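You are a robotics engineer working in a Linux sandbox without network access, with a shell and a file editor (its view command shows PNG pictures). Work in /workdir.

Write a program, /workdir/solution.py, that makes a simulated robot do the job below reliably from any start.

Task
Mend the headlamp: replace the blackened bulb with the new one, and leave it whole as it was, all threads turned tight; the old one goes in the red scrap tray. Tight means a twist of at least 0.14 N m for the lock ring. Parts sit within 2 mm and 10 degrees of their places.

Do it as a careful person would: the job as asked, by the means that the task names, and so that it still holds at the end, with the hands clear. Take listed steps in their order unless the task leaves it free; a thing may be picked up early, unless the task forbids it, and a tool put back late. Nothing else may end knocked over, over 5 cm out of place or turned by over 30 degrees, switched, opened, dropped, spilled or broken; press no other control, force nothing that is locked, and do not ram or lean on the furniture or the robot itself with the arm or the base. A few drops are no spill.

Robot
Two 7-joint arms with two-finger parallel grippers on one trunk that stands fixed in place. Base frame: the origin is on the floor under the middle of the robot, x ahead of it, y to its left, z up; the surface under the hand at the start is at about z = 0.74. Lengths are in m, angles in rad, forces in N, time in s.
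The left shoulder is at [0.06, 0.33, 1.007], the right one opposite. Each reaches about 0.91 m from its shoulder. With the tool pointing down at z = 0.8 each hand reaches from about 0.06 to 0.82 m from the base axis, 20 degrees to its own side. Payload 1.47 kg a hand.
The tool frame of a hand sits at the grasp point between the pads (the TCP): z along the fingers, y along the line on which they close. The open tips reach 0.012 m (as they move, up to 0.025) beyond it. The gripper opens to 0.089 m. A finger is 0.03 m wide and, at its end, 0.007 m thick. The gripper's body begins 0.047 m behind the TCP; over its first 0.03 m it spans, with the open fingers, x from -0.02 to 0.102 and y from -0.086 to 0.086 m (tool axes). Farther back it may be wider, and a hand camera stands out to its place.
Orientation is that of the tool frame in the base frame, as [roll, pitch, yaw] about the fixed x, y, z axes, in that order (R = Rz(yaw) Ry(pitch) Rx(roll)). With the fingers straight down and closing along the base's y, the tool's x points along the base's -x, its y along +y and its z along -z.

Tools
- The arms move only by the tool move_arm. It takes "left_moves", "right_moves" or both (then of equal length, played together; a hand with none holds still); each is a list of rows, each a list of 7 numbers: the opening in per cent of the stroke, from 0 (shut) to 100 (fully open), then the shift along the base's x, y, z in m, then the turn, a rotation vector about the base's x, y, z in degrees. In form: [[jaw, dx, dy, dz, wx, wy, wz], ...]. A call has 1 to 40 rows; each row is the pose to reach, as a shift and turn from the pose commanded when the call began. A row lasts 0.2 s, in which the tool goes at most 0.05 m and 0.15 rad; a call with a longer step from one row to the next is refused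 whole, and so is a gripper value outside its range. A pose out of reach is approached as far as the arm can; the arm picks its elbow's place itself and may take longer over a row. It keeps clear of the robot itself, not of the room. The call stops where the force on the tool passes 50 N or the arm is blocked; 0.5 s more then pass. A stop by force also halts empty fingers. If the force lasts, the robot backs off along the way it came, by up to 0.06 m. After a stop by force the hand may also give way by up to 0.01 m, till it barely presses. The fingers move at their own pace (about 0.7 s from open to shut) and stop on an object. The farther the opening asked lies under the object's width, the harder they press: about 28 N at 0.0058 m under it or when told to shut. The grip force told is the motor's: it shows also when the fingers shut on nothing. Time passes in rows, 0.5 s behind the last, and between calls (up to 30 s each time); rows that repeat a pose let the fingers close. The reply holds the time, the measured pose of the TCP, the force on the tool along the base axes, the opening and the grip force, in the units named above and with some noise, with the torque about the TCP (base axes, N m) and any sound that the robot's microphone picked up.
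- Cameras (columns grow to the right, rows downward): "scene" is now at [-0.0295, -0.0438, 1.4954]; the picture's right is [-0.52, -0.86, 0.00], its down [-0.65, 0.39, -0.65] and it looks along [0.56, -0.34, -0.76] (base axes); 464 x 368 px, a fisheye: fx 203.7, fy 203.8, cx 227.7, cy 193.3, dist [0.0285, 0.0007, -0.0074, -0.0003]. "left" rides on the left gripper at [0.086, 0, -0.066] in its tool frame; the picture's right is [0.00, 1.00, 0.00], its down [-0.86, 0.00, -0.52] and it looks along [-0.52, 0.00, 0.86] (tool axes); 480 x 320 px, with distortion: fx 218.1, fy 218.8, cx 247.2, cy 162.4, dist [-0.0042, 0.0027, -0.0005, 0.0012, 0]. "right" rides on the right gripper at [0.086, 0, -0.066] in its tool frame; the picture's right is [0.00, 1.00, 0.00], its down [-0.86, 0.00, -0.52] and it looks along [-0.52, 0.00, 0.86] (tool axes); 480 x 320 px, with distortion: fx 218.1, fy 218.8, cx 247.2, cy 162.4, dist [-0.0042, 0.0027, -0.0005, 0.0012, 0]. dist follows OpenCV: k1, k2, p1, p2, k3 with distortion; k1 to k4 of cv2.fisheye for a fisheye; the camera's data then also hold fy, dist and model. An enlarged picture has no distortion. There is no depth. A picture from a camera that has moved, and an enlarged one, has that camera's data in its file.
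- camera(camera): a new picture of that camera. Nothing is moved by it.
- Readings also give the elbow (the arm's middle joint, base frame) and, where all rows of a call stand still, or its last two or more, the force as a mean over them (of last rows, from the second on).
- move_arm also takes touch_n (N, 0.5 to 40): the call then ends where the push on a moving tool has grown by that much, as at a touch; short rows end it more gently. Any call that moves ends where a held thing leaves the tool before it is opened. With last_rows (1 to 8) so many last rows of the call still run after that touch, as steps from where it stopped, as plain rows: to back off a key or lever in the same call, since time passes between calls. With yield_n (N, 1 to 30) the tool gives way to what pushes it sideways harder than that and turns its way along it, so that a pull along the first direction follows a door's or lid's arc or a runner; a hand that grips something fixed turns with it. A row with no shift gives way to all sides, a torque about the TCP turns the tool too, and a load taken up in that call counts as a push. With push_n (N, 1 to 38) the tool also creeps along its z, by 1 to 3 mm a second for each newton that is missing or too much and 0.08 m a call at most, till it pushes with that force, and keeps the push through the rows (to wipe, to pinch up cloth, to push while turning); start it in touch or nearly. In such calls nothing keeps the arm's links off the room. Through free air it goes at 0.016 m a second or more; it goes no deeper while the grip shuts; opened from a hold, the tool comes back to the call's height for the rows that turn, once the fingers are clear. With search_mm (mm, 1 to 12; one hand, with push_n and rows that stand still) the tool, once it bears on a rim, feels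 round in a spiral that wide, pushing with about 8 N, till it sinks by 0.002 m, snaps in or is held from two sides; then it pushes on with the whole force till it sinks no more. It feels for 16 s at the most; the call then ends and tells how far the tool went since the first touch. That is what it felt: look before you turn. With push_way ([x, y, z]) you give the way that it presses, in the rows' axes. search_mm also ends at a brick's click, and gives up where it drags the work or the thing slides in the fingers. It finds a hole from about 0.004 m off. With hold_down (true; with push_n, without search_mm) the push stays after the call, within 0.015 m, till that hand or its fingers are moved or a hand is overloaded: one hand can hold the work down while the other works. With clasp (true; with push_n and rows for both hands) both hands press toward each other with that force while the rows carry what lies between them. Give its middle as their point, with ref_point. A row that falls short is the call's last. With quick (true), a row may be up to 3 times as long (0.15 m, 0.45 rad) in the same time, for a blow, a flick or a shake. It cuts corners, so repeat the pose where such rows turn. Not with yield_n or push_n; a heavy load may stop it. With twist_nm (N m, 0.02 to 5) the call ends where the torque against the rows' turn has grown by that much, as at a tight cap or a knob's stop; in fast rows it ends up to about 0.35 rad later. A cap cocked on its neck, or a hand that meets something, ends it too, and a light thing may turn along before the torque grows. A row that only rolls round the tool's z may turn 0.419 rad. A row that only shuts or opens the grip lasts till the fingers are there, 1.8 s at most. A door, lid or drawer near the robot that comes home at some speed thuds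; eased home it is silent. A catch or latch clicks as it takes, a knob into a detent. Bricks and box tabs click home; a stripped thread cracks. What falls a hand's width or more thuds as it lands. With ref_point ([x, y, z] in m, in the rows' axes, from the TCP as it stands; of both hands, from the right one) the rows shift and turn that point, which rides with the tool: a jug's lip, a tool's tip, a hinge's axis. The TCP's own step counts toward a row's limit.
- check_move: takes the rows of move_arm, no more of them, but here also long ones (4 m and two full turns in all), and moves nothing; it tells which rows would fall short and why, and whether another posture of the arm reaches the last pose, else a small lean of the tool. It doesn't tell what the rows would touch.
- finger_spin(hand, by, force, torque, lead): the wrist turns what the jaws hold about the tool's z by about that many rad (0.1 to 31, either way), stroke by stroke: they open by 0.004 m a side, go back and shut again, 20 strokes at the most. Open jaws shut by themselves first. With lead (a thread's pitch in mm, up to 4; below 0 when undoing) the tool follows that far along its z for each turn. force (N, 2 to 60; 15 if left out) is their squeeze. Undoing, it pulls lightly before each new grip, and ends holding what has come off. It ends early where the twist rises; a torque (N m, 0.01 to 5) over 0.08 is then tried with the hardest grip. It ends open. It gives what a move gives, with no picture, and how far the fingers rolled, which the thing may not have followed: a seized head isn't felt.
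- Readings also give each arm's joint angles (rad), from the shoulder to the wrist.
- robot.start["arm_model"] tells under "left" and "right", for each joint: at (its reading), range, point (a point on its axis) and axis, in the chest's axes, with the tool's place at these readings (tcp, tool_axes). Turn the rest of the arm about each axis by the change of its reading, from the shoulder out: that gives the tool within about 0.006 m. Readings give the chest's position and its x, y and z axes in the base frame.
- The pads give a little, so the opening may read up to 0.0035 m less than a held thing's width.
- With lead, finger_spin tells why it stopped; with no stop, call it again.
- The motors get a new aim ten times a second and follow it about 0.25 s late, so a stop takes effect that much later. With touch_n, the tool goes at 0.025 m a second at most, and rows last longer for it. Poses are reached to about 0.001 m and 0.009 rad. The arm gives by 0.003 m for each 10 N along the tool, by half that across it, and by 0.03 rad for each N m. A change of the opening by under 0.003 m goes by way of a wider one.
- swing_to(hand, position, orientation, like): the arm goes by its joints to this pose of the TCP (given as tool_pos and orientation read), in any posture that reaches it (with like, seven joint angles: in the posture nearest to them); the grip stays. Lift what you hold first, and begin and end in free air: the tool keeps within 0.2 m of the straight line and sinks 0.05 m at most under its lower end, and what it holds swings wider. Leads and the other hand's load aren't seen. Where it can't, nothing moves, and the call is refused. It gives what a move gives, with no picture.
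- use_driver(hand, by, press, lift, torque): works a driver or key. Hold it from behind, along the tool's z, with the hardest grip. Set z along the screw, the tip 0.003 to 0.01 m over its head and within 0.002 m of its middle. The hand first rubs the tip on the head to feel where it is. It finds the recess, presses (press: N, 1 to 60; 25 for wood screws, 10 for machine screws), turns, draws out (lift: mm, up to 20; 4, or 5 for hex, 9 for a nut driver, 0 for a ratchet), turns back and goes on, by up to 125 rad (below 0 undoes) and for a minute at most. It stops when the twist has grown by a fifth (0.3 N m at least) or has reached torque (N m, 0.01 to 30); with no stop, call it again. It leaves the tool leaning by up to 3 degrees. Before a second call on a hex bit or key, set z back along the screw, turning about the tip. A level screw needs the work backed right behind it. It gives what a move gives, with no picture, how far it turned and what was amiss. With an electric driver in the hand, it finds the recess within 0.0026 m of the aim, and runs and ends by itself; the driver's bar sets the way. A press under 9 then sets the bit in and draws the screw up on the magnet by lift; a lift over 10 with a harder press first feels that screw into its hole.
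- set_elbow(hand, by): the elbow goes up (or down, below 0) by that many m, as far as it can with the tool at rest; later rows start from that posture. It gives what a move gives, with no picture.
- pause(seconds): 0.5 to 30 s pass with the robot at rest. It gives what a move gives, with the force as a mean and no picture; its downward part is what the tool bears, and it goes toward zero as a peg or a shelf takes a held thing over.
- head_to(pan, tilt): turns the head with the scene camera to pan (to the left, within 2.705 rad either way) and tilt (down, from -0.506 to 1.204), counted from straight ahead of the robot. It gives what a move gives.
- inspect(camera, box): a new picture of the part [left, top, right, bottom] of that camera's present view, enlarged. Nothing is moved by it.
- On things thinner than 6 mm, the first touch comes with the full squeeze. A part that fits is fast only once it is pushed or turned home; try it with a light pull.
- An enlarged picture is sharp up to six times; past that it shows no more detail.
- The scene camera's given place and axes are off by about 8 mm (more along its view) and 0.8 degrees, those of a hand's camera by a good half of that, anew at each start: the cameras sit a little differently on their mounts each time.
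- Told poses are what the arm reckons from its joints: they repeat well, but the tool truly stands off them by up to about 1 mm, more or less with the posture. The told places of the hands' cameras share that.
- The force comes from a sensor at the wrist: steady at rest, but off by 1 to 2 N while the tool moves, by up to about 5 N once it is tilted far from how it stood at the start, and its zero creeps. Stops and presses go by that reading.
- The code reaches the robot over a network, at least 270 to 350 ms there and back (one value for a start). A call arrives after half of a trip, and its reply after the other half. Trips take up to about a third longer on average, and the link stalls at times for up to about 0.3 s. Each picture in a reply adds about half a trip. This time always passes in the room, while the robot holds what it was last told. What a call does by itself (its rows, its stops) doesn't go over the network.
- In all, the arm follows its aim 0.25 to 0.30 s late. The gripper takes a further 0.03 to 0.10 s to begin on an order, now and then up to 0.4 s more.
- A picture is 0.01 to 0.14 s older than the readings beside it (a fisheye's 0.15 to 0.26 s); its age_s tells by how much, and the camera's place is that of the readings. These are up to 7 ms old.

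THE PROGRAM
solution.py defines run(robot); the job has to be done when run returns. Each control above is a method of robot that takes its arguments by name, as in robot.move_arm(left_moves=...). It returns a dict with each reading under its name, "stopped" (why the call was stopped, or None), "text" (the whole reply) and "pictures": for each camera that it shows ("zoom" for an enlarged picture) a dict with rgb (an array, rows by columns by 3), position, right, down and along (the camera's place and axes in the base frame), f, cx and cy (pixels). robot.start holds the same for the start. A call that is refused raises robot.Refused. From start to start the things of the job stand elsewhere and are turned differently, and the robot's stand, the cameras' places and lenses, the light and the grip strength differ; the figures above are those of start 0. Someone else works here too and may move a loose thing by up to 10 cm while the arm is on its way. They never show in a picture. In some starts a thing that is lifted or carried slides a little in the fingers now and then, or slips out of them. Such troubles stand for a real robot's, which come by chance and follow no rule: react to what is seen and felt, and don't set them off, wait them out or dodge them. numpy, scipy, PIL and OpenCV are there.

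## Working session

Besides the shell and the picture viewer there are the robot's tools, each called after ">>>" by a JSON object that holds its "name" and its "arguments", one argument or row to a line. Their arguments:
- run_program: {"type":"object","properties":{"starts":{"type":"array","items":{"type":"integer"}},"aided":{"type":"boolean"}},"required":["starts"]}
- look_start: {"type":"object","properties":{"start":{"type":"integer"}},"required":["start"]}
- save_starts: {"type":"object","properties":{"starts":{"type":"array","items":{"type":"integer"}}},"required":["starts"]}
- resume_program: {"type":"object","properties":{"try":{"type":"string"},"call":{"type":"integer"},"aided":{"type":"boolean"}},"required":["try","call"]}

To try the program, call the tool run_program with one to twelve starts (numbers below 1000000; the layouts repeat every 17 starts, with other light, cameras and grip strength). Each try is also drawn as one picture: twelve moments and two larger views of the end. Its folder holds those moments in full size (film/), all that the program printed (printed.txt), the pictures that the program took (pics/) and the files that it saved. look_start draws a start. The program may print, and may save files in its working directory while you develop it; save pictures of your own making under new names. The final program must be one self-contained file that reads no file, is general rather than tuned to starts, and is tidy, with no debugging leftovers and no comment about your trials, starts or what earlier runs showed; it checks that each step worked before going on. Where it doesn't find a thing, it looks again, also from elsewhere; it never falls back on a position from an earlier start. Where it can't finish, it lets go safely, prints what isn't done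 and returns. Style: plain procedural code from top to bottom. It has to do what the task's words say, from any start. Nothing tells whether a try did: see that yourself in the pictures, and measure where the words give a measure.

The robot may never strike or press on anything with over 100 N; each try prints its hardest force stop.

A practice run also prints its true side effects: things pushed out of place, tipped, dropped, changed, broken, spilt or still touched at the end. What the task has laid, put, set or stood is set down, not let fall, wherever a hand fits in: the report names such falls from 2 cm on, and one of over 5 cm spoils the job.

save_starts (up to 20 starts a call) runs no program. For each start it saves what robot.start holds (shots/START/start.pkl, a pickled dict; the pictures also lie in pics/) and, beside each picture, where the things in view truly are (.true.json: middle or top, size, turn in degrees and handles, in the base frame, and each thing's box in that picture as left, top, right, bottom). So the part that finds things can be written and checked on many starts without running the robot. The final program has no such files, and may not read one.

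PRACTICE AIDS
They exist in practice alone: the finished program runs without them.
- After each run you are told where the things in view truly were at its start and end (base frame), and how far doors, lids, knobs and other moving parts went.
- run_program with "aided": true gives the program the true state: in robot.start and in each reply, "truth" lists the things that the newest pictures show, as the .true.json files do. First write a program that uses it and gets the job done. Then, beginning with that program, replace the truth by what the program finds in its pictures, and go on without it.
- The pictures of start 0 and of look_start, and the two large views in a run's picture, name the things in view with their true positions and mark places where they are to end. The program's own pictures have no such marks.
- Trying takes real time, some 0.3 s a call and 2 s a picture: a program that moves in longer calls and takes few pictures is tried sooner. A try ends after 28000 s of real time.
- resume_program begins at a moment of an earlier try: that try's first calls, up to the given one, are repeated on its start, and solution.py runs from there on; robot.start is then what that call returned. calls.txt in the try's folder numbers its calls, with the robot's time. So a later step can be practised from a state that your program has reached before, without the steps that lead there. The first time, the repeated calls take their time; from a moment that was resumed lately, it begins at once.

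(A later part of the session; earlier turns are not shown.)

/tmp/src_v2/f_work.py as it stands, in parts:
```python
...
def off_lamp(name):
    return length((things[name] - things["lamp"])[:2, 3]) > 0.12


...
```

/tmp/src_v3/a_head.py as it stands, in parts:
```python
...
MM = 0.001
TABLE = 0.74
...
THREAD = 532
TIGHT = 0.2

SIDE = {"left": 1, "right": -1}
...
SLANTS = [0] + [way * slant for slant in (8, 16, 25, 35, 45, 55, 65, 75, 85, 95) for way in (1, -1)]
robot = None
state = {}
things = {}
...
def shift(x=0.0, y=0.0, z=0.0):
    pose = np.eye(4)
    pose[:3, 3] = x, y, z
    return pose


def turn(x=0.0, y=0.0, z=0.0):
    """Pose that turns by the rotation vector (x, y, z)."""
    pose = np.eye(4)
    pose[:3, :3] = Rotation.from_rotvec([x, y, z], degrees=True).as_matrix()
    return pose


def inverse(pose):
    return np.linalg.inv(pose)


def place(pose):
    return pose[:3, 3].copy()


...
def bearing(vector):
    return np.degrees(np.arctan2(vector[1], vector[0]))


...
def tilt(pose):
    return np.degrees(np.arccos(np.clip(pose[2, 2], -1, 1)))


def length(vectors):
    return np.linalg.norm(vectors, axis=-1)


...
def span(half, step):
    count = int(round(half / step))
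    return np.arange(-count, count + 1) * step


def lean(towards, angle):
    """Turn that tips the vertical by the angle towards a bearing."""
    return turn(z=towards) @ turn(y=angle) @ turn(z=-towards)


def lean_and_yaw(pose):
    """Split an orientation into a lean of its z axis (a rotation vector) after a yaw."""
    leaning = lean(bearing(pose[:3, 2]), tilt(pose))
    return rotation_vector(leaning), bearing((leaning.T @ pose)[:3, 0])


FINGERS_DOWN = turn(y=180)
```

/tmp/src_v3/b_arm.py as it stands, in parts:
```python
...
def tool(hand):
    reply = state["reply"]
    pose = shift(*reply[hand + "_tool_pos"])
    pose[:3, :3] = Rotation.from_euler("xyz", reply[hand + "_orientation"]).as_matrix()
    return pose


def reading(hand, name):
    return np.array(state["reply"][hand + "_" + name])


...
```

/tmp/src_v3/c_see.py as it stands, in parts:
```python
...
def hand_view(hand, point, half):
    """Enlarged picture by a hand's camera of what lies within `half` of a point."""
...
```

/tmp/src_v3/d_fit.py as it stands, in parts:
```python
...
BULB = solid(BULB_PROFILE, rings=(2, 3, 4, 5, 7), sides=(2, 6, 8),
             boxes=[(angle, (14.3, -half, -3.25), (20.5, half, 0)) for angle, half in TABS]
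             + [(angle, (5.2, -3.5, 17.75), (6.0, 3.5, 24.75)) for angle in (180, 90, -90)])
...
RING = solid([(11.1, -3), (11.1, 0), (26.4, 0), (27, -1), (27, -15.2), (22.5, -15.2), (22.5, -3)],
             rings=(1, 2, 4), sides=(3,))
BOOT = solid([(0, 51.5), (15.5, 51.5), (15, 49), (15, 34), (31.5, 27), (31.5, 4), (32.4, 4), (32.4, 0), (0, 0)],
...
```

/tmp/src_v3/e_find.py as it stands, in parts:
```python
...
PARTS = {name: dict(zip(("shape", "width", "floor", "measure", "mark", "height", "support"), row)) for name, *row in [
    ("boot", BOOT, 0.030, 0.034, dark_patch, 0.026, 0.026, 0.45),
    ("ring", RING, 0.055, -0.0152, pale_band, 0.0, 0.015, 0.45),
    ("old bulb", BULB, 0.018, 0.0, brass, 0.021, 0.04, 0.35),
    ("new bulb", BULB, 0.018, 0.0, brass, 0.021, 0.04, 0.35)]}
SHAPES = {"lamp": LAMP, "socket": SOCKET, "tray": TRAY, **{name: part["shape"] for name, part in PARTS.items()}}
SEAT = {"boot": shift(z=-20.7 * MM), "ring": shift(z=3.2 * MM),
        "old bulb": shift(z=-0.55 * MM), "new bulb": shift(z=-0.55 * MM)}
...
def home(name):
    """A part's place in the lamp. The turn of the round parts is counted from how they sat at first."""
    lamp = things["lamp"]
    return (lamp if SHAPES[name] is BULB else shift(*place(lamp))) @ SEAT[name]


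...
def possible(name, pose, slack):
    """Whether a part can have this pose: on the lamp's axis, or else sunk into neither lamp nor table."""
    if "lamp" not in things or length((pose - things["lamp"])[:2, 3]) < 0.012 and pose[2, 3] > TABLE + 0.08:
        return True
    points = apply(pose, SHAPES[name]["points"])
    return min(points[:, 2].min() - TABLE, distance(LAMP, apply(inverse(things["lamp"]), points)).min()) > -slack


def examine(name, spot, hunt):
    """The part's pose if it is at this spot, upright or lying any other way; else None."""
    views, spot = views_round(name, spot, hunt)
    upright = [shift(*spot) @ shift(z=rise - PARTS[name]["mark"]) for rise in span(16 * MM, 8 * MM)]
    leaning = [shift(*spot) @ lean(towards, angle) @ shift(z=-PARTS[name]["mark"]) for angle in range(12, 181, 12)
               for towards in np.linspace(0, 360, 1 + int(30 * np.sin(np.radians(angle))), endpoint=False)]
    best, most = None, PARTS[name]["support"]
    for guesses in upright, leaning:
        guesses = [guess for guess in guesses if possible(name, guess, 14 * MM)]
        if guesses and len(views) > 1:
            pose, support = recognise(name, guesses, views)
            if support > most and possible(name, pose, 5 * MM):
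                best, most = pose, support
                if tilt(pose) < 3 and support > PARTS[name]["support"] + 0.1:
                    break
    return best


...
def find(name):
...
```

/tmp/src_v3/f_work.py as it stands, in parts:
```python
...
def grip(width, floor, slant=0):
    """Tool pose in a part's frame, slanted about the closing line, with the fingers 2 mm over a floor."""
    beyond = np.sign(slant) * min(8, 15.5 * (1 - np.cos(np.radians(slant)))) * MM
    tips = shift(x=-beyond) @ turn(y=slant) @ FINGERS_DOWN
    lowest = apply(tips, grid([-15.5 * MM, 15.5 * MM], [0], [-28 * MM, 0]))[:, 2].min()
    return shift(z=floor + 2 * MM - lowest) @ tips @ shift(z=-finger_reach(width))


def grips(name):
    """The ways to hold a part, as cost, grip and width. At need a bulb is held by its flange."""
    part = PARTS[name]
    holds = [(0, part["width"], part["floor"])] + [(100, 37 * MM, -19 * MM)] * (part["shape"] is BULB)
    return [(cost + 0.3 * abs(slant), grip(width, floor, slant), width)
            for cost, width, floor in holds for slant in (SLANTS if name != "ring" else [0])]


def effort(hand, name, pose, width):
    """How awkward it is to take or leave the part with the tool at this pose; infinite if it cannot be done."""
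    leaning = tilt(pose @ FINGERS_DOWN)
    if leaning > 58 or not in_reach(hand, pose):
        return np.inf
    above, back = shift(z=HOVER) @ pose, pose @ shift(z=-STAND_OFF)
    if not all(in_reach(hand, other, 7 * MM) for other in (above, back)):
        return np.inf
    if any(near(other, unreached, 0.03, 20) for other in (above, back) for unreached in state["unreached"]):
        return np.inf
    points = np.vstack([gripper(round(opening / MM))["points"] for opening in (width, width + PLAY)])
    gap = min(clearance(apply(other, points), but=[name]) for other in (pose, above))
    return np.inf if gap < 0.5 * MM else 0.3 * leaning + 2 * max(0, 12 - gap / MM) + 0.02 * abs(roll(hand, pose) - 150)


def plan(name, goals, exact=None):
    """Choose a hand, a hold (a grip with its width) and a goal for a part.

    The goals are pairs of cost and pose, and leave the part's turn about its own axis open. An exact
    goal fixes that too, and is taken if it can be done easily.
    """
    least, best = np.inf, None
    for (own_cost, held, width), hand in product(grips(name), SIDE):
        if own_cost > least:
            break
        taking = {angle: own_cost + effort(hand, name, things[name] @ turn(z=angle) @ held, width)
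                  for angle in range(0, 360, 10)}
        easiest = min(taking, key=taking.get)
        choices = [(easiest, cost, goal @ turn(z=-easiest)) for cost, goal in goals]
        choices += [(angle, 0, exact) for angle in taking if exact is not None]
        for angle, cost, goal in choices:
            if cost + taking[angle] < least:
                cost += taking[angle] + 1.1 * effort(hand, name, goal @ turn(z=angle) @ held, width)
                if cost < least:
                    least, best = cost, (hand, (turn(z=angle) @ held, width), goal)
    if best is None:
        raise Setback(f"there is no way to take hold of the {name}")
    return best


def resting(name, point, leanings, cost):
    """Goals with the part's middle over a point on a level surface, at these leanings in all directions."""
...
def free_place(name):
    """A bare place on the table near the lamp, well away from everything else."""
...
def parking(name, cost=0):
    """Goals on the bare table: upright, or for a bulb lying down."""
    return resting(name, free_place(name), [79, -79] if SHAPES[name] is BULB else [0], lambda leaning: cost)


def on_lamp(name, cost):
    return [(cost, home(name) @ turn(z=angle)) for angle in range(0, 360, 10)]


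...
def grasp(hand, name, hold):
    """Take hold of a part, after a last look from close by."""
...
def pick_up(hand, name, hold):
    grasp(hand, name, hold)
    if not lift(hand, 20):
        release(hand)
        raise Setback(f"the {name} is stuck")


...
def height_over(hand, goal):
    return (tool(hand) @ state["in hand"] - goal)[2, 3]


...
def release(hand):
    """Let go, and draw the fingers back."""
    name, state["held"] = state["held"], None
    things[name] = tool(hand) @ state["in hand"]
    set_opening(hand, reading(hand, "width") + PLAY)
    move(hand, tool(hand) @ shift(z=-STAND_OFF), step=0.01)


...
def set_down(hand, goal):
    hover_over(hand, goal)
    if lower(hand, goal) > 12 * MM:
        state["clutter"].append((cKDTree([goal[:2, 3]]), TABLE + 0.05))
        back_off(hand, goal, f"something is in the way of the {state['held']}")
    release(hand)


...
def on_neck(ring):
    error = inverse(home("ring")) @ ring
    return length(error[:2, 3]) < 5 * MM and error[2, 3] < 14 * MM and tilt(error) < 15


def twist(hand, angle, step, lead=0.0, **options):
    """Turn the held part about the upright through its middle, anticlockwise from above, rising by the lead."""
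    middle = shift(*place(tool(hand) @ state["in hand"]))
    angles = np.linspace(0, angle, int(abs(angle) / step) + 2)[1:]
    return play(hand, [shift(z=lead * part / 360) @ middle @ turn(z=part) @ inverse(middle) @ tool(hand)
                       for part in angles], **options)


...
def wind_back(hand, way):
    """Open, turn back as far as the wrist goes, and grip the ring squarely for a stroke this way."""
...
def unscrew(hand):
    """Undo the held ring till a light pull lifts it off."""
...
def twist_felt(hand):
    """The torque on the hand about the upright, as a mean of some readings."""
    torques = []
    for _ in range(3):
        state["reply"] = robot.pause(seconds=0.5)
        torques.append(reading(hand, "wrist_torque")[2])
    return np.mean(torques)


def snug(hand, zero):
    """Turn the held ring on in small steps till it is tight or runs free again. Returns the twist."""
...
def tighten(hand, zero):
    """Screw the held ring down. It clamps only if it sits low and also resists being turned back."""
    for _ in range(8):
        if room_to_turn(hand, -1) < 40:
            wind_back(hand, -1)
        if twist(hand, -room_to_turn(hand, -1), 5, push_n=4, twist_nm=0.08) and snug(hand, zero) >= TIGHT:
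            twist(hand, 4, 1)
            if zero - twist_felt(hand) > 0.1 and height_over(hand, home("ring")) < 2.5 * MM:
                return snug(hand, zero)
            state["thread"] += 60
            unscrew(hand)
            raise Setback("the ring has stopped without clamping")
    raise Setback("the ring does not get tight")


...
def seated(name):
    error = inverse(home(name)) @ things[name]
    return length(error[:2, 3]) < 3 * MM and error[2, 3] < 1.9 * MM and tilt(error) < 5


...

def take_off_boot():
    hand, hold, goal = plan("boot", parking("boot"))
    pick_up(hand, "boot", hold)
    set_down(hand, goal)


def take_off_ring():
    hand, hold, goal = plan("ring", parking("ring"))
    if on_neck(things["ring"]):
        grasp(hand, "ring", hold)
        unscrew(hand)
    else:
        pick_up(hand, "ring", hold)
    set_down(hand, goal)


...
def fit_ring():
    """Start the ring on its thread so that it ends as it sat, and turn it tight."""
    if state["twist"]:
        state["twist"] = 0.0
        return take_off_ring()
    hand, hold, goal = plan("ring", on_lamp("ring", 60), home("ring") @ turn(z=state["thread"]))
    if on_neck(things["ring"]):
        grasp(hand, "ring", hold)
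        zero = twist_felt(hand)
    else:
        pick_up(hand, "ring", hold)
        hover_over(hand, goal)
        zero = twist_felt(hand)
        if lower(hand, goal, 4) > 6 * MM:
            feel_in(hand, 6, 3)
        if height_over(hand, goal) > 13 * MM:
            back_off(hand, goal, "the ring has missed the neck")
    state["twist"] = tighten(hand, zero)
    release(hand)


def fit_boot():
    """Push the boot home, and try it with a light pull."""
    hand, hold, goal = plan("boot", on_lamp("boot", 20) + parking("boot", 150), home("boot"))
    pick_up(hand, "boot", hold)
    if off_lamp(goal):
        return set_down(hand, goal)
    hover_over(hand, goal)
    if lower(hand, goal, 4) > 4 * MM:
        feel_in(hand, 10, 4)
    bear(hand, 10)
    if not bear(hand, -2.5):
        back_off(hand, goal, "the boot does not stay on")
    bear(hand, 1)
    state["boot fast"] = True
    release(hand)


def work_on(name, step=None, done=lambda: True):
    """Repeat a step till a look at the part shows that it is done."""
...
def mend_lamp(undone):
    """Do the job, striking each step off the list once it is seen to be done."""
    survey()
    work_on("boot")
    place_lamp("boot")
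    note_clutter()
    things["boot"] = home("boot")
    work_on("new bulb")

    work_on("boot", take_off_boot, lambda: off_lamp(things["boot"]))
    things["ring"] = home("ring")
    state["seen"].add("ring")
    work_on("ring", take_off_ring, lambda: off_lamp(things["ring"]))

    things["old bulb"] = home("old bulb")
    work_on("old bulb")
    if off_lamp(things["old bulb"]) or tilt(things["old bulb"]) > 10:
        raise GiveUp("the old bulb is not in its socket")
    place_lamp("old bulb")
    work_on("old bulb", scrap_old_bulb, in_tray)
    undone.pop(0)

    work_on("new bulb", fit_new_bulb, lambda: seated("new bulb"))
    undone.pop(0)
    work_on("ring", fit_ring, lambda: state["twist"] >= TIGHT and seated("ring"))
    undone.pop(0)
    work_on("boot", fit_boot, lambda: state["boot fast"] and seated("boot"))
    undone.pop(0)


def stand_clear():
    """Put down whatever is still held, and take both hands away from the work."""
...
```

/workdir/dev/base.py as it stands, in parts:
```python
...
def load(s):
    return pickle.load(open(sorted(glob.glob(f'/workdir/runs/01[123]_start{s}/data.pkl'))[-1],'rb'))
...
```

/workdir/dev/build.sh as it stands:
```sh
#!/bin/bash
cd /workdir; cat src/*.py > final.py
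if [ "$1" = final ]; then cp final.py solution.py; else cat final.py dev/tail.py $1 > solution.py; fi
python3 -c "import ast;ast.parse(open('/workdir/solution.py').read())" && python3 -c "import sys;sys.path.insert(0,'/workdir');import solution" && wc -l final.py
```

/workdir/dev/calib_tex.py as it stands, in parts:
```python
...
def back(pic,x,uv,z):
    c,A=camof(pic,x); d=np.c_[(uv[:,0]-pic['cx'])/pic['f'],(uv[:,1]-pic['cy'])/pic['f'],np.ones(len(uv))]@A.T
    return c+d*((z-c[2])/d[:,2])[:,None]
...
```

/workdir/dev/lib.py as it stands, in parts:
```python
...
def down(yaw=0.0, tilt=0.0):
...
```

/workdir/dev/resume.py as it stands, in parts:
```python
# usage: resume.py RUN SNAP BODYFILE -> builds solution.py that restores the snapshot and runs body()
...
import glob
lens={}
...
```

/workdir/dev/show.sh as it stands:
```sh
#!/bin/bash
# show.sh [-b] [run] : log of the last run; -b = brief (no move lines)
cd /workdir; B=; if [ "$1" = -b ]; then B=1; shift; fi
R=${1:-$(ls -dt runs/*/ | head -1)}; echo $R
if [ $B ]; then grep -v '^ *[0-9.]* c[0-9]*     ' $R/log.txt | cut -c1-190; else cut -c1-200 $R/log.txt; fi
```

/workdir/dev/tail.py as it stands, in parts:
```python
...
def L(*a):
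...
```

```bash
cd /workdir && cat > /tmp/body.py <<'EOF'
def body():
    h='left'
    def tr():
        x=robot.r.camera(camera='left')
        L('   TRUTH',[(t['name'][:6],t.get('centre'),t.get('yaw'),t.get('tilt')) for t in x.get('truth',[]) if 'ring' in t['name'] or 'new' in t['name']])
    things['ring']=home('ring'); state['in hand']=inverse(tool(h))@things['ring']; state['held']='ring'; state['opening'][h]=0.0
    tr(); hand_view(h,place(things['ring']),0.04)
    for k in range(3):
        twist(h,-3,1); twist_felt(h); tr()
    hand_view(h,place(things['ring']),0.04)
    for k in range(5): twist(h,4,1)
    tr()
    for k in range(6): twist(h,-4,1)
    tr(); hand_view(h,place(things['ring']),0.04)
    wind_back(h,-1); tr()
    for k in range(12):
        twist(h,-4,1)
        if reading(h,'wrist_torque')[2]>0.3: break
    tr(); twist(h,4,1); twist(h,-4,1)
    release(h); tr()
EOF
python3 dev/resume.py runs/031_start60 snap_302 /tmp/body.py
```

```text
1330 final.py
```

>>> {"name": "resume_program", "arguments": {
  "try": "031_start60",
  "call": 330,
  "aided": true
}}

```text
start 60: the program ran to its end; ended at 939 s after 53 calls; force stops 0; side effects: none; picture: runs/032_start60/film.png
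truly, at the start (base frame, m): new bulb middle [0.78, 0.283, 0.751], turned 76.0 degrees; rubber boot middle [0.66, 0.05, 0.859], turned -90.0 degrees; scrap top [0.66, -0.22, 0.744], turned -90.0 degrees; yellow marked input gear middle [0.34, 0.19, 0.748], turned -102.0 degrees; red scrap tray middle [0.66, -0.22, 0.755], turned -90.0 degrees
truly, at the end (base frame, m): new bulb middle [0.657, 0.05, 0.842], turned -90.0 degrees; lock ring middle [0.66, 0.05, 0.849], turned -54.0 degrees; rubber boot middle [0.46, 0.049, 0.766], turned -100.0 degrees; blackened bulb middle [0.655, -0.227, 0.755], turned -150.0 degrees; scrap top [0.66, -0.22, 0.744], turned -90.0 degrees; leaflet middle [0.87, -0.031, 0.873], turned -92.0 degrees; red scrap tray middle [0.66, -0.22, 0.755], turned -90.0 degrees; bulb block middle [0.674, 0.34, 0.765], turned -86.0 degrees; yellow marked input gear middle [0.34, 0.19, 0.748], turned -102.0 degrees
```

```bash
cd /workdir && F='s/tilt /t/; s/q3 [-0-9]* //; s/ st [0-9]*//; s/roll [0-9]* //; s/stopped in row/STOP/'; dev/show.sh runs/032_start60 | sed "$F" | cut -c1-150 | grep -v END
```

```text
runs/032_start60
 865.1 c0    TRUTH [('new bu', [0.657, 0.05, 0.842], -90.0, 0), ('lock r', [0.66, 0.05, 0.85], -12.0, 0)]
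 867.7 c2     l 4  [660.8  50.5 866.8] t0.1@-44 yaw 174.1 q7 16 w 54.3 F [ 0.1  0.2 -0.3] Mz 0.230   
 869.0 c3     l 0 {'seconds': 0.5} [660.8  50.5 866.8] t0.1@-44 yaw 174.1 q7 16 w 54.3 F [ 0.2  0.  -0.4] Mz 0.210   
 870.3 c4     l 0 {'seconds': 0.5} [660.8  50.5 866.8] t0.1@-45 yaw 174.0 q7 16 w 54.3 F [-0.1  0.  -0.3] Mz 0.180   
 871.6 c5     l 0 {'seconds': 0.5} [660.8  50.5 866.8] t0.1@-45 yaw 174.0 q7 16 w 54.3 F [-0.3  0.3 -0.3] Mz 0.180   
 871.6 c5    TRUTH [('new bu', [0.657, 0.05, 0.842], -90.0, 0), ('lock r', [0.66, 0.05, 0.85], -15.0, 0)]
 873.7 c6     l 4  [660.8  50.5 866.8] t0.1@-48 yaw 170.7 q7 13 w 54.3 F [-0.1  0.4 -0.4] Mz 0.050   
 875.0 c7     l 0 {'seconds': 0.5} [660.8  50.5 866.8] t0.1@-48 yaw 170.7 q7 13 w 54.3 F [-0.2  0.2 -0.4] Mz 0.020   
 876.3 c8     l 0 {'seconds': 0.5} [660.8  50.5 866.8] t0.1@-48 yaw 170.7 q7 13 w 54.3 F [-0.2  0.2 -0.3] Mz 0.020   
 877.6 c9     l 0 {'seconds': 0.5} [660.8  50.5 866.8] t0.1@-48 yaw 170.7 q7 13 w 54.3 F [-0.1  0.4 -0.4] Mz 0.020   
 877.6 c9    TRUTH [('new bu', [0.657, 0.05, 0.842], -90.0, 0), ('lock r', [0.66, 0.05, 0.85], -18.0, 0)]
 879.7 c10     l 4  [660.8  50.5 866.8] t0.1@-51 yaw 167.9 q7 10 w 54.3 F [-0.2  0.5 -0.4] Mz 0.050   
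 881.0 c11     l 0 {'seconds': 0.5} [660.8  50.5 866.8] t0.1@-51 yaw 167.9 q7 10 w 54.3 F [-0.2  0.4 -0.2] Mz 0.030   
 882.3 c12     l 0 {'seconds': 0.5} [660.8  50.5 866.8] t0.1@-51 yaw 167.9 q7 10 w 54.3 F [-0.1  0.5 -0.3] Mz 0.020   
 883.6 c13     l 0 {'seconds': 0.5} [660.8  50.5 866.8] t0.1@-51 yaw 167.9 q7 10 w 54.3 F [-0.2  0.4 -0.4] Mz 0.020   
 883.6 c13    TRUTH [('new bu', [0.657, 0.05, 0.842], -90.0, 0), ('lock r', [0.66, 0.05, 0.85], -21.0, 0)]
 886.4 c15     l 5  [660.8  50.5 866.8] t0.1@-47 yaw 171.5 q7 14 w 54.3 F [-0.1  0.2 -0.3] Mz 0.000   
 888.2 c16     l 5  [660.8  50.5 866.9] t0.1@-43 yaw 175.2 q7 17 w 54.3 F [ 0.   0.6 -0.3] Mz -0.170   
 890.1 c17     l 5  [660.8  50.6 866.9] t0.1@-39 yaw 179.4 q7 21 w 54.3 F [ 0.2  0.7 -0.3] Mz -0.130   
 891.9 c18     l 5  [660.8  50.6 866.9] t0.1@-35 yaw -176.6 q7 25 w 54.3 F [-0.2  0.4 -0.1] Mz -0.100   
 893.7 c19     l 5  [660.8  50.6 866.9] t0.1@-31 yaw -172.5 q7 28 w 54.3 F [ 0.1  0.7 -0.2] Mz -0.060   
 893.7 c19    TRUTH [('new bu', [0.657, 0.05, 0.842], -90.0, 0), ('lock r', [0.66, 0.05, 0.85], -1.0, 0)]
 896.0 c20     l 5  [660.8  50.6 866.9] t0.1@-35 yaw -176.2 q7 25 w 54.3 F [ 0.1  0.4 -0.2] Mz 0.130   
 897.8 c21     l 5  [660.8  50.6 866.9] t0.1@-38 yaw -179.9 q7 21 w 54.3 F [ 0.2  0.5 -0.2] Mz 0.180   
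 899.7 c22     l 5  [660.8  50.6 866.9] t0.1@-43 yaw 176.0 q7 18 w 54.3 F [-0.2  0.3 -0.3] Mz 0.190   
 901.5 c23     l 5  [660.8  50.5 866.8] t0.1@-47 yaw 171.8 q7 14 w 54.3 F [ 0.3  0.7 -0.4] Mz 0.050   
 903.4 c24     l 5  [660.8  50.5 866.8] t0.1@-51 yaw 167.7 q7 10 w 54.3 F [ 0.4  0.7 -0.4] Mz 0.060   
 905.2 c25     l 5  [660.8  50.5 866.8] t0.1@-55 yaw 163.6 q7 6 w 54.3 F [ 0.2  0.3 -0.3] Mz 0.050   
 905.2 c25    TRUTH [('new bu', [0.657, 0.05, 0.842], -90.0, 0), ('lock r', [0.66, 0.05, 0.849], -25.0, 0)]
 905.2 c26 > wind_back left -1
 907.5 c27     l 2  [660.8  50.5 866.8] t0.1@-55 yaw 163.6 q7 6 w 71.6 F [ 0.   0.7 -0.3] Mz 0.030   
 912.2 c28     l 19  [659.8  51.9 866.5] t0.3@131 yaw -44.6 q7 147 w 71.6 F [ 0.2  0.7 -0.2] Mz 0.030   
 913.6 c29     l 3  [660.8  50.4 865.5] t0.1@-56 yaw -44.7 q7 148 w 71.6 F [ 0.   0.4 -0.4] Mz 0.030   
 915.2 c30     l 2  [660.7  50.4 865.8] t0.1@-6 yaw -44.7 q7 148 w 54.8 F [ 0.9 -0.2 -0.4] Mz 0.000   
 915.2 c30    TRUTH [('new bu', [0.657, 0.05, 0.842], -90.0, 0), ('lock r', [0.66, 0.05, 0.849], -25.0, 0)]
 917.6 c31     l 5  [660.7  50.3 865.7] t0.1@-10 yaw -48.6 q7 144 w 54.8 F [ 0.2 -1.1 -0.3] Mz -0.010   
 919.4 c32     l 5  [660.7  50.3 865.7] t0.1@-36 yaw -52.7 q7 140 w 54.8 F [ 1.4  0.2 -0.3] Mz 0.030   
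 921.2 c33     l 5  [660.7  50.3 865.7] t0.2@-35 yaw -56.7 q7 137 w 54.8 F [ 1.5  1.1 -0.3] Mz 0.050   
 923.1 c34     l 5  [660.7  50.3 865.7] t0.3@-19 yaw -60.5 q7 133 w 54.8 F [-2.1  0.5  0.3] Mz 0.010   
 924.9 c35     l 5  [660.7  50.2 865.6] t0.4@-29 yaw -64.7 q7 129 w 54.8 F [-3.8  1.3  0.4] Mz 0.050   
 926.8 c36     l 5  [660.7  50.2 865.6] t0.4@-7 yaw -68.6 q7 125 w 54.8 F [-4.4  1.2  0.6] Mz 0.060   
 928.6 c37     l 5  [660.7  50.2 865.6] t0.3@5 yaw -72.6 q7 122 w 54.8 F [-2.6  0.6  0.1] Mz 0.060   
 930.4 c38     l 5  [660.7  49.5 865.8] t0.1@15 yaw -75.5 q7 119 w 54.3 F [-1.2 -0.5 -0.4] Mz 0.670   
 930.4 c38    TRUTH [('new bu', [0.657, 0.05, 0.842], -90.0, 0), ('lock r', [0.66, 0.05, 0.849], -54.0, 0)]
 932.7 c39     l 5  [660.7  49.6 865.8] t0.2@17 yaw -72.8 q7 122 w 54.3 F [ 2.  -2.8 -0.2] Mz 0.000   
 934.5 c40     l 5  [660.6  49.7 865.8] t0.2@43 yaw -75.7 q7 119 w 54.3 F [ 0.3 -2.6 -0.3] Mz 0.500   
 934.5 c40 > release left
 936.0 c41     l 2  [660.8  49.9 865.6] t0.4@-64 yaw -76.7 q7 118 w 70.7 F [ 0.1  0.5 -0.3] Mz 0.020   
 938.0 c42     l 6  [661.2  50.3 905.7] t0.4@-64 yaw -76.7 q7 119 w 70.7 F [ 0.3  0.6 -0.5] Mz 0.020   
 938.0 c42    TRUTH [('new bu', [0.657, 0.05, 0.842], -90.0, 0), ('lock r', [0.66, 0.05, 0.849], -54.0, 0)]
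```

```bash
cd /workdir && cat > dev/ends.py <<'EOF'
import sys; sys.path.insert(0,'/workdir/dev')
from base import *
np.set_printoptions(precision=1)
for R in sorted(sum([glob.glob(f'/workdir/runs/{p}*/end.pkl') for p in sys.argv[1:]],[])):
    things.clear(); things.update(pickle.load(open(R,'rb'))['things']); o=[]
    for n in('new bulb','ring','boot'):
        if n in things:
            e=inverse(home(n))@things[n]; o.append('%s xy %.1f z %.1f t %.1f yaw %.0f'%(n[-4:],length(e[:2,3])*1000,e[2,3]*1000,tilt(e),lean_and_yaw(e)[1]))
    print(R[14:26],' | '.join(o))
EOF
python3 dev/ends.py 028 030 031; F='s/tilt /t/; s/q3 [-0-9]* //; s/ st [0-9]*//; s/roll [0-9]* //; s/stopped in row/STOP/'; dev/show.sh runs/031_start60 | sed -n '/ c260 /,/ c267 /p' | sed "$F" | cut -c1-250;  dev/show.sh runs/028_start0 | sed -n '/ c187 /,/ c196 /p' | sed "$F" | cut -c1-250
```

```text
028_start0/e bulb xy 0.4 z 0.2 t 0.3 yaw 0 | ring xy 0.2 z 0.2 t 0.4 yaw -4 | boot xy 0.2 z -0.0 t 0.2 yaw -0
028_start10/ bulb xy 0.3 z -0.1 t 0.1 yaw 1 | ring xy 0.2 z 0.1 t 0.3 yaw -2 | boot xy 0.2 z -0.4 t 0.0 yaw 0
028_start4/e bulb xy 0.2 z 0.0 t 0.2 yaw -1 | ring xy 0.2 z 0.5 t 0.4 yaw -8 | boot xy 0.1 z -0.3 t 0.3 yaw -0
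028_start6/e bulb xy 0.1 z 0.2 t 0.2 yaw -1 | ring xy 0.1 z 0.4 t 0.2 yaw -12 | boot xy 0.1 z -0.1 t 0.1 yaw -0
028_start7/e bulb xy 0.2 z 0.6 t 0.3 yaw -1 | ring xy 0.3 z 0.5 t 0.1 yaw -2 | boot xy 0.1 z -0.0 t 0.0 yaw 0
028_start8/e bulb xy 0.2 z -0.1 t 0.1 yaw -3 | ring xy 0.3 z 0.3 t 0.1 yaw 1 | boot xy 0.3 z -0.5 t 0.2 yaw -0
030_start45/ bulb xy 0.4 z 0.2 t 0.4 yaw 0 | ring xy 0.4 z 0.1 t 0.8 yaw -3 | boot xy 0.2 z -0.2 t 0.1 yaw 0
030_start46/ bulb xy 0.5 z -0.0 t 0.2 yaw 1 | ring xy 0.3 z 0.8 t 0.6 yaw -1 | boot xy 0.2 z -0.3 t 0.2 yaw 0
031_start35/ bulb xy 0.4 z 0.5 t 0.4 yaw -2 | ring xy 0.2 z 0.8 t 0.9 yaw -5 | boot xy 0.2 z -0.5 t 0.2 yaw -0
031_start36/ bulb xy 0.3 z 0.2 t 0.3 yaw -0 | ring xy 0.0 z 0.3 t 0.4 yaw 115 | boot xy 0.1 z -0.7 t 0.2 yaw 0
031_start37/ bulb xy 0.1 z 0.0 t 0.0 yaw -0 | ring xy 0.2 z 0.4 t 0.3 yaw -0 | boot xy 0.3 z -0.2 t 0.2 yaw -0
031_start39/ bulb xy 0.2 z -0.2 t 0.1 yaw -2 | ring xy 0.5 z 0.0 t 1.4 yaw -3 | boot xy 0.1 z -0.3 t 0.0 yaw -0
031_start47/ bulb xy 0.5 z 0.0 t 0.1 yaw -1 | ring xy 0.1 z 0.2 t 0.5 yaw -14 | boot xy 0.1 z -0.3 t 0.1 yaw 0
031_start48/ bulb xy 0.4 z 0.3 t 0.4 yaw -3 | ring xy 0.6 z 1.1 t 0.9 yaw -3 | boot xy 0.2 z 0.0 t 0.3 yaw 0
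031_start49/ bulb xy 0.2 z 0.4 t 0.1 yaw -0 | ring xy 0.4 z -0.3 t 1.6 yaw -11 | boot xy 0.1 z -0.3 t 0.1 yaw 0
031_start50/ bulb xy 0.3 z 0.1 t 0.3 yaw 1 | ring xy 0.2 z 0.2 t 0.4 yaw -4 | boot xy 0.5 z -0.5 t 0.2 yaw -0
031_start51/ bulb xy 0.2 z 0.4 t 0.2 yaw 1 | ring xy 0.2 z 0.6 t 0.9 yaw -13 | boot xy 0.1 z -0.2 t 0.0 yaw 0
031_start60/ bulb xy 0.6 z -0.7 t 0.1 yaw -2 | ring xy 0.7 z 1.2 t 1.0 yaw 53 | boot xy 0.3 z -0.9 t 0.1 yaw 0
 682.6 c260     l 3  [570.1 230.4 763.7] t0.4@145 yaw -70.2 q7 111 w 70.7 F [ 0.   0.1 -0.4] Mz 0.020   
 684.6 c261     l 2  [571.  230.4 763.6] t0.3@160 yaw -70.2 q7 111 w 54.8 F [0. 0. 0.] Mz 0.040   
 684.6 c261 > lift left 20
 687.2 c262     l 9 {'touch_n': 20} [570.5 230.  775.7] t0.3@160 yaw -70.2 q7 111 w 54.8 F [ 0.   0.2 -0.5] Mz 0.030   
 689.3 c263     l 6  [571.  230.8 821.8] t0.3@160 yaw -70.2 q7 113 w 54.8 F [-0.1  0.  -0.6] Mz 0.020   
 691.9 c264     l 6  [508.2 242.6 901.4] t0.2@138 yaw -70.2 q7 120 w 54.8 F [ 0.   0.1 -0.7] Mz 0.020   
 694.7 c265     l 31  [548.9 188.6 908.4] t0.2@61 yaw -127.8 q7 65 w 0.0 F [ 0.2  0.  -0.7] Mz 0.020 STOP 10 (left hand): the held thing left the tool; the command
 694.7 c265 > recover left
 696.1 c266     l 2  [548.4 188.5 908.2] t0.1@69 yaw -127.8 q7 66 w 15.9 F [-0.4  0.  -0.1] Mz 0.030   
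 698.2 c267     l 6  [548.5 188.3 937.4] t0.1@69 yaw -127.8 q7 66 w 15.9 F [ 0.1  0.2 -0.4] Mz 0.030   
 492.1 c187 LOCATE bulb 1 1 [398.1 -29.5 754.5] t79.4@-101 yaw -157.8 sup 0.48 moved [ 0.2  0.1 -0. ] [-0.   0.1  0.1] 0.6s
 494.4 c188     r 3  [385.5 -90.8 792.6] t54.4@-102 yaw -98.8 q7 -160 w 34.0 F [ 0.  -0.8  0.1] Mz 0.010   
 497.4 c189     r 8 {'touch_n': 8} [392.5 -57.2 768.8] t54.4@-102 yaw -98.3 q7 -164 w 34.0 F [ 0.1 -0.7  0. ] Mz 0.010   
 498.9 c190     r 3  [392.1 -58.1 769. ] t54.4@-103 yaw -99.0 q7 -164 w 34.0 F [ 0.  -0.6 -0.1] Mz 0.000   
 500.7 c191     r 2  [392.2 -58.2 769.1] t54.4@-103 yaw -98.9 q7 -164 w 18.1 F [ 0.1 -0.7  0.1] Mz 0.020   
 500.7 c191 > lift right 15
 503.4 c192     r 9 {'touch_n': 15} [392.1 -58.2 781.3] t54.4@-103 yaw -99.0 q7 -162 w 18.1 F [ 0.1 -0.8 -0.4] Mz 0.030   
 506.0 c193     r 6  [391.7 -58.5 827. ] t54.6@-103 yaw -98.9 q7 -153 w 0.0 F [ 0.2 -0.5 -0.1] Mz 0.020 STOP 6 (right hand): the held thing left the tool; the comm
 506.0 c193 !! lift the new bulb has slipped out of the fingers
 506.0 c193 > recover right
 507.6 c194     r 2  [391.7 -58.5 827. ] t54.6@-103 yaw -98.9 q7 -153 w 15.9 F [ 0.  -0.6 -0.1] Mz 0.000   
 509.5 c195     r 5  [386.6 -82.4 844. ] t54.6@-103 yaw -98.9 q7 -149 w 15.9 F [-0.1 -0.7 -0.1] Mz -0.020   
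 509.5 c195 > find new bulb
 509.5 c195 > examine new bulb False
 515.2 c196     r 23  [368.1 -48.7 929.1] t0.1@-100 yaw -10.3 q7 -129 w 15.9 F [ 0.2 -0.2  0.1] Mz 0.010   
```

```bash
cd /workdir && python3 - <<'EOF'
def sub(p,a,b):
    s=open(p).read(); assert s.count(a)==1,(p,a,s.count(a)); open(p,'w').write(s.replace(a,b))
sub('src/a_head.py','TIGHT = 0.2\n','TIGHT = 0.19\n')
sub('src/d_fit.py','rings=(1, 2, 4), sides=(3,))','rings=(1, 2, 4, 5), sides=(3,))')
sub('src/e_find.py','("ring", RING, 0.055, -0.0152, pale_band, 0.0, 0.015, 0.45)','("ring", RING, 0.055, -0.0152, pale_band, -0.0076, 0.015, 0.45)')
sub('src/e_find.py','"ring": shift(z=3.2 * MM)','"ring": shift(z=3.5 * MM)')
sub('src/e_find.py','''    upright = [shift(*spot) @ shift(z=rise - PARTS[name]["mark"]) for rise in span(16 * MM, 8 * MM)]
    leaning = [shift(*spot) @ lean(towards, angle) @ shift(z=-PARTS[name]["mark"]) for angle in range(12, 181, 12)
               for towards in np.linspace(0, 360, 1 + int(30 * np.sin(np.radians(angle))), endpoint=False)]
    best, most = None, PARTS[name]["support"]
    for guesses in upright, leaning:
        guesses = [guess for guess in guesses if possible(name, guess, 14 * MM)]
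''','''    upright = [shift(z=rise) for rise in span(16 * MM, 8 * MM)]
    overturned = [pose @ turn(y=180) for pose in upright if name == "ring"]
    leaning = [lean(towards, angle) for angle in range(12, 181, 12)
               for towards in np.linspace(0, 360, 1 + int(30 * np.sin(np.radians(angle))), endpoint=False)]
    best, most = None, PARTS[name]["support"]
    for attitudes in overturned, upright, leaning:
        guesses = [shift(*spot) @ attitude @ shift(z=-PARTS[name]["mark"]) for attitude in attitudes]
        guesses = [guess for guess in guesses if possible(name, guess, 14 * MM)]
''')
sub('src/f_work.py','''    """The ways to hold a part, as cost, grip and width. At need a bulb is held by its flange."""
    part = PARTS[name]
    holds = [(0, part["width"], part["floor"])] + [(100, 37 * MM, -19 * MM)] * (part["shape"] is BULB)
    return [(cost + 0.3 * abs(slant), grip(width, floor, slant), width)
            for cost, width, floor in holds for slant in (SLANTS if name != "ring" else [0])]
''','''    """The ways to hold a part, as cost, grip and width.

    A round part that stands upright is taken from straight above. At need a bulb is held by its
    flange, and an overturned round part from its underside.
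    """
    usual = (0, PARTS[name]["width"], PARTS[name]["floor"])
    if SHAPES[name] is not BULB and not toppled(name):
        return [(0, grip(*usual[1:]), usual[1])]
    at_need = {"boot": (180, 63 * MM, -27 * MM), "ring": (180, 55 * MM, 0.0)}.get(name, (0, 37 * MM, -19 * MM))
    return [(cost + 0.3 * abs(slant), turn(y=side) @ grip(width, floor, slant), width)
            for cost, (side, width, floor) in ((0, usual), (100, at_need)) for slant in SLANTS]
''')
sub('src/f_work.py','''def grips(name):''','''def toppled(name):
    return tilt(things[name]) > 20


def grips(name):''')
sub('src/f_work.py','''    """Goals on the bare table: upright, or for a bulb lying down."""
    return resting(name, free_place(name), [79, -79] if SHAPES[name] is BULB else [0], lambda leaning: cost)
''','''    """Goals on the bare table. A bulb lies down; a round part stands upright, or else on its side."""
    leanings = [79, -79] if SHAPES[name] is BULB else [0, 90, -90]
    return resting(name, free_place(name), leanings, lambda leaning: cost + 300 * (leaning == 90))
''')
sub('src/f_work.py','''    """The torque on the hand about the upright, as a mean of some readings."""
    torques = []
    for _ in range(3):
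        state["reply"] = robot.pause(seconds=0.5)
        torques.append(reading(hand, "wrist_torque")[2])
    return np.mean(torques)
''','''    """The torque on the hand about the upright, as the mean of the last reading and a new one."""
    last = reading(hand, "wrist_torque")[2]
    state["reply"] = robot.pause(seconds=0.5)
    return (last + reading(hand, "wrist_torque")[2]) / 2
''')
sub('src/f_work.py','''It clamps only if it sits low and also resists being turned back."""''','''It clamps only if it also resists being turned back."""''')
sub('src/f_work.py','''            if zero - twist_felt(hand) > 0.1 and height_over(hand, home("ring")) < 2.5 * MM:
                return snug(hand, zero)
            state["thread"] += 60
''','''            if zero - twist_felt(hand) > 0.1:
                return snug(hand, zero)
            state["thread"] -= 100
''')
sub('src/f_work.py','''def take_off_boot():
    hand, hold, goal = plan("boot", parking("boot"))
    pick_up(hand, "boot", hold)
    set_down(hand, goal)


def take_off_ring():
    hand, hold, goal = plan("ring", parking("ring"))
    if on_neck(things["ring"]):
        grasp(hand, "ring", hold)
        unscrew(hand)
    else:
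        pick_up(hand, "ring", hold)
    set_down(hand, goal)
''','''def put_aside(name):
    """Take the boot or the ring from where it is, and stand it on the table."""
    hand, hold, goal = plan(name, parking(name))
    if name == "ring" and on_neck(things["ring"]):
        grasp(hand, name, hold)
        unscrew(hand)
    else:
        pick_up(hand, name, hold)
    set_down(hand, goal)
''')
sub('src/f_work.py','''    if state["twist"]:
        state["twist"] = 0.0
        return take_off_ring()
''','''    if state["twist"] or toppled("ring"):
        state["twist"] = 0.0
        return put_aside("ring")
''')
sub('src/f_work.py','''    hand, hold, goal = plan("boot", on_lamp("boot", 20) + parking("boot", 150), home("boot"))
''','''    if toppled("boot"):
        return put_aside("boot")
    hand, hold, goal = plan("boot", on_lamp("boot", 20) + parking("boot", 150), home("boot"))
''')
sub('src/f_work.py','work_on("boot", take_off_boot, lambda','work_on("boot", lambda: put_aside("boot"), lambda')
sub('src/f_work.py','work_on("ring", take_off_ring, lambda','work_on("ring", lambda: put_aside("ring"), lambda')
EOF
for r in 031_start37 031_start48 031_start49 031_start50 031_start35; do dev/show.sh -b runs/$r | grep -E 'plan \w+ tool.*w (30|55)' | cut -c1-130; done
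```

```text
  79.6 c54   plan left tool [660.4  51.1 893.5] tilt 0.0@-50 yaw 130.0 slant 0 w 30 goal [460.  50. 740.] tilt 0.0@0 yaw -10.0 1.0
 145.6 c81   plan left tool [660.4  51.1 865.3] tilt 0.0@-50 yaw 130.0 slant 0 w 55 goal [570.  230.  755.2] tilt 0.0@0 yaw 10.0 0
 473.9 c201   plan left tool [569.6 230.  763.6] tilt 0.2@142 yaw -40.1 slant 0 w 55 goal [660.4  51.3 856.9] tilt 0.0@0 yaw 172.0
 653.2 c272   plan left tool [461.   49.5 800.2] tilt 0.2@-62 yaw 120.0 slant 0 w 30 goal [660.4  51.3 833. ] tilt 0.0@0 yaw 0.0 9
  74.5 c49   plan right tool [659.5 -49.5 892.5] tilt 0.0@60 yaw -120.0 slant 0 w 30 goal [460. -30. 740.] tilt 0.0@0 yaw -0.0 1.0
 147.0 c76   plan right tool [659.5 -49.5 864.4] tilt 0.0@60 yaw -120.0 slant 0 w 55 goal [ 500.  -170.   755.2] tilt 0.0@0 yaw -2
 490.0 c194   plan right tool [ 500.  -170.1  762.9] tilt 0.2@28 yaw 0.2 slant 0 w 55 goal [659.6 -49.1 856. ] tilt 0.0@0 yaw 172.
 663.3 c264   plan right tool [460.3 -29.6 799.5] tilt 0.2@33 yaw -130.1 slant 0 w 30 goal [659.6 -49.1 832.1] tilt 0.0@0 yaw 0.0 
  65.1 c46   plan left tool [659.8  50.3 893.2] tilt 0.0@-60 yaw 120.0 slant 0 w 30 goal [500. -70. 740.] tilt 0.0@0 yaw -20.0 1.2
 135.8 c75   plan left tool [659.8  50.3 865. ] tilt 0.0@-60 yaw 120.0 slant 0 w 55 goal [460.   70.  755.2] tilt 0.0@0 yaw -0.0 0
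 464.3 c198   plan left tool [459.5  67.8 763.3] tilt 0.1@-52 yaw -9.7 slant 0 w 55 goal [659.9  50.1 856.7] tilt 0.0@0 yaw 172.0 
 651.9 c282   plan left tool [500.7 -71.  800.3] tilt 0.1@64 yaw 110.0 slant 0 w 30 goal [659.9  50.1 832.8] tilt 0.0@0 yaw 0.0 9.
  72.8 c50   plan left tool [659.3  99.9 892.7] tilt 0.0@-50 yaw 130.0 slant 0 w 30 goal [460.  80. 740.] tilt 0.0@0 yaw -10.0 1.3
 135.8 c75   plan left tool [659.3  99.9 864.5] tilt 0.0@-50 yaw 130.0 slant 0 w 55 goal [520.  -50.  755.2] tilt 0.0@0 yaw -10.0 
 507.3 c202   plan left tool [522.4 -49.5 763.6] tilt 0.3@56 yaw 50.1 slant 0 w 55 goal [659.6  99.7 856.6] tilt 0.0@0 yaw 172.0 1
 687.4 c274   plan left tool [460.   79.8 799.8] tilt 0.2@-43 yaw 120.0 slant 0 w 30 goal [659.6  99.7 832.7] tilt 0.0@0 yaw 0.0 9
  78.6 c55   plan right tool [660.1 -50.  893.2] tilt 0.0@60 yaw -120.0 slant 0 w 30 goal [500.  70. 740.] tilt 0.0@0 yaw 20.0 1.9
 158.5 c86   plan right tool [660.1 -50.  865. ] tilt 0.0@60 yaw -120.0 slant 0 w 55 goal [ 540.  -210.   755.2] tilt 0.0@0 yaw -2
 505.0 c205   plan right tool [ 539.7 -210.5  763.8] tilt 0.4@-126 yaw 50.2 slant 0 w 55 goal [660.1 -49.8 856.6] tilt 0.0@0 yaw 1
 679.7 c280   plan right tool [499.9  70.1 799.3] tilt 0.1@-104 yaw -109.9 slant 0 w 30 goal [660.1 -49.8 832.7] tilt 0.0@0 yaw 0.
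```

```bash
cd /workdir && python3 - <<'EOF'
def sub(p,a,b):
    s=open(p).read(); assert s.count(a)==1,(p,a,s.count(a)); open(p,'w').write(s.replace(a,b))
s=open('src/f_work.py').read()
a=s.index('def toppled'); b=s.index('def effort')
s=s[:a]+'''def grips(name):
    """The ways to hold a part, as cost, grip and width.

    At need a bulb is held by its flange, and a round part aslant or from its underside.
    """
    usual = (0, PARTS[name]["width"], PARTS[name]["floor"])
    at_need = {"boot": (180, 63 * MM, -27 * MM), "ring": (180, 55 * MM, 0.0)}.get(name, (0, 37 * MM, -19 * MM))
    aslant = 0 if SHAPES[name] is BULB else 100
    return [(cost + aslant * (slant != 0) + 0.3 * abs(slant), turn(y=side) @ grip(width, floor, slant), width)
            for cost, (side, width, floor) in ((0, usual), (100, at_need)) for slant in SLANTS]


'''+s[b:]
open('src/f_work.py','w').write(s)
sub('src/f_work.py','''    goal fixes that too, and is taken if it can be done easily.
''','''    goal fixes that too, and is taken if it can be done easily. A round part goes on the lamp only when
    it is held from straight above.
''')
sub('src/f_work.py','''        if own_cost > least:
            break
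''','''        if own_cost > least:
            continue
''')
sub('src/f_work.py','''        for angle, cost, goal in choices:
            if cost + taking[angle] < least:
''','''        fits_lamp = SHAPES[name] is BULB or own_cost == 0
        for angle, cost, goal in choices:
            if cost + taking[angle] < least and (fits_lamp or off_lamp(goal)):
''')
sub('src/f_work.py','''    if state["twist"] or toppled("ring"):
        state["twist"] = 0.0
        return put_aside("ring")
    hand, hold, goal = plan("ring", on_lamp("ring", 60), home("ring") @ turn(z=state["thread"]))
''','''    hand, hold, goal = plan("ring", on_lamp("ring", 60) + parking("ring", 150), home("ring") @ turn(z=state["thread"]))
    if state["twist"] or off_lamp(goal):
        state["twist"] = 0.0
        return put_aside("ring")
''')
sub('src/f_work.py','''    if toppled("boot"):
        return put_aside("boot")
    hand, hold, goal = plan("boot", on_lamp("boot", 20) + parking("boot", 150), home("boot"))
    pick_up(hand, "boot", hold)
    if off_lamp(goal):
        return set_down(hand, goal)
''','''    hand, hold, goal = plan("boot", on_lamp("boot", 20) + parking("boot", 150), home("boot"))
    if off_lamp(goal):
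        return put_aside("boot")
    pick_up(hand, "boot", hold)
''')
EOF
cat > dev/t_plan.py <<'EOF'
import sys; sys.path.insert(0,'/workdir/dev')
from base import *
np.set_printoptions(precision=0)
S=pickle.load(open('/workdir/runs/031_start50/snap_202.pkl','rb')); things.update(S['things']); state.update(S['state'])
def P(p): return '%s t%.0f@%.0f'%(place(p)*1000,tilt(p),bearing(p[:3,2]))
for name in ('ring','boot'):
    keep=things[name]
    for pt in ([0.52,-0.05],[0.55,0.22],[0.8,-0.05]):
      for ang in (0,180,90):
        things[name]=resting(name,np.r_[pt,TABLE],[ang],lambda l:0)[3][1]; out=[]
        for k in range(4):
            t=time.time()
            try: hand,(held,w),goal=plan(name,on_lamp(name,60)+parking(name,150),home(name))
            except Setback as e: out.append('NO'); break
            out.append('%s s%.0f l%.0f>%.0f w%.0f t%.0f (%.0fs)'%(hand[0],tilt(held@FINGERS_DOWN),tilt(things[name]@held@FINGERS_DOWN),tilt(goal@held@FINGERS_DOWN),w*1000,tilt(goal),time.time()-t))
            if not off_lamp(goal): break
            things[name]=goal
        print(name,pt,ang,' | '.join(out))
    things[name]=keep
EOF
python3 dev/t_plan.py
```

```text
ring [0.52, -0.05] 0 l s0 l0>0 w55 t0 (2s)
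ring [0.52, -0.05] 180 r s145 l35>55 w55 t90 (13s) | l s35 l55>35 w55 t0 (5s) | l s0 l0>0 w55 t0 (1s)
ring [0.52, -0.05] 90 l s35 l56>35 w55 t0 (6s) | l s0 l0>0 w55 t0 (1s)
ring [0.55, 0.22] 0 l s0 l0>0 w55 t0 (1s)
ring [0.55, 0.22] 180 r s145 l35>55 w55 t90 (7s) | l s35 l55>35 w55 t0 (5s) | l s0 l0>0 w55 t0 (1s)
ring [0.55, 0.22] 90 l s35 l55>35 w55 t0 (5s) | l s0 l0>0 w55 t0 (1s)
ring [0.8, -0.05] 0 r s25 l25>25 w55 t0 (2s) | l s0 l0>0 w55 t0 (1s)
ring [0.8, -0.05] 180 r s145 l35>55 w55 t90 (2s) | l s35 l55>35 w55 t0 (5s) | l s0 l0>0 w55 t0 (1s)
ring [0.8, -0.05] 90 r s115 l25>25 w55 t90 (2s) | l s35 l55>35 w55 t0 (5s) | l s0 l0>0 w55 t0 (1s)
boot [0.52, -0.05] 0 l s0 l0>0 w30 t0 (2s)
boot [0.52, -0.05] 180 r s145 l35>55 w63 t90 (13s) | l s35 l55>35 w30 t0 (5s) | l s0 l0>0 w30 t0 (1s)
boot [0.52, -0.05] 90 l s45 l45>45 w30 t0 (6s) | l s0 l0>0 w30 t0 (1s)
boot [0.55, 0.22] 0 l s0 l0>0 w30 t0 (1s)
boot [0.55, 0.22] 180 r s145 l35>55 w63 t90 (8s) | l s35 l55>35 w30 t0 (5s) | l s0 l0>0 w30 t0 (1s)
boot [0.55, 0.22] 90 l s35 l56>35 w30 t0 (5s) | l s0 l0>0 w30 t0 (1s)
boot [0.8, -0.05] 0 r s25 l25>25 w30 t0 (2s) | l s0 l0>0 w30 t0 (1s)
boot [0.8, -0.05] 180 r s145 l35>55 w63 t90 (2s) | l s35 l55>35 w30 t0 (5s) | l s0 l0>0 w30 t0 (1s)
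boot [0.8, -0.05] 90 l s85 l40>5 w30 t90 (2s) | l s35 l55>35 w30 t0 (4s) | l s0 l0>0 w30 t0 (1s)
```

```bash
cd /workdir && cat > /tmp/body.py <<'EOF'
def body():
    def flip(name):
        keep=things[name]
        for ls in ([90,-90],[180]):
            if name not in state['seen']: find(name)
            hand,hold,goal=plan(name,resting(name,free_place(name),ls,lambda l:0))
            pick_up(hand,name,hold); set_down(hand,goal)
        things[name]=shift(*things[name][:2,3]+[0.015,0.01],keep[2,3]); state['seen'].discard(name)
    flip('ring')
    work_on("ring", fit_ring, lambda: state["twist"] >= TIGHT and seated("ring"))
    flip('boot')
    work_on("boot", fit_boot, lambda: state["boot fast"] and seated("boot"))
    stand_clear()
EOF
python3 dev/resume.py runs/031_start50 snap_202 /tmp/body.py
```

```text
1332 final.py
```

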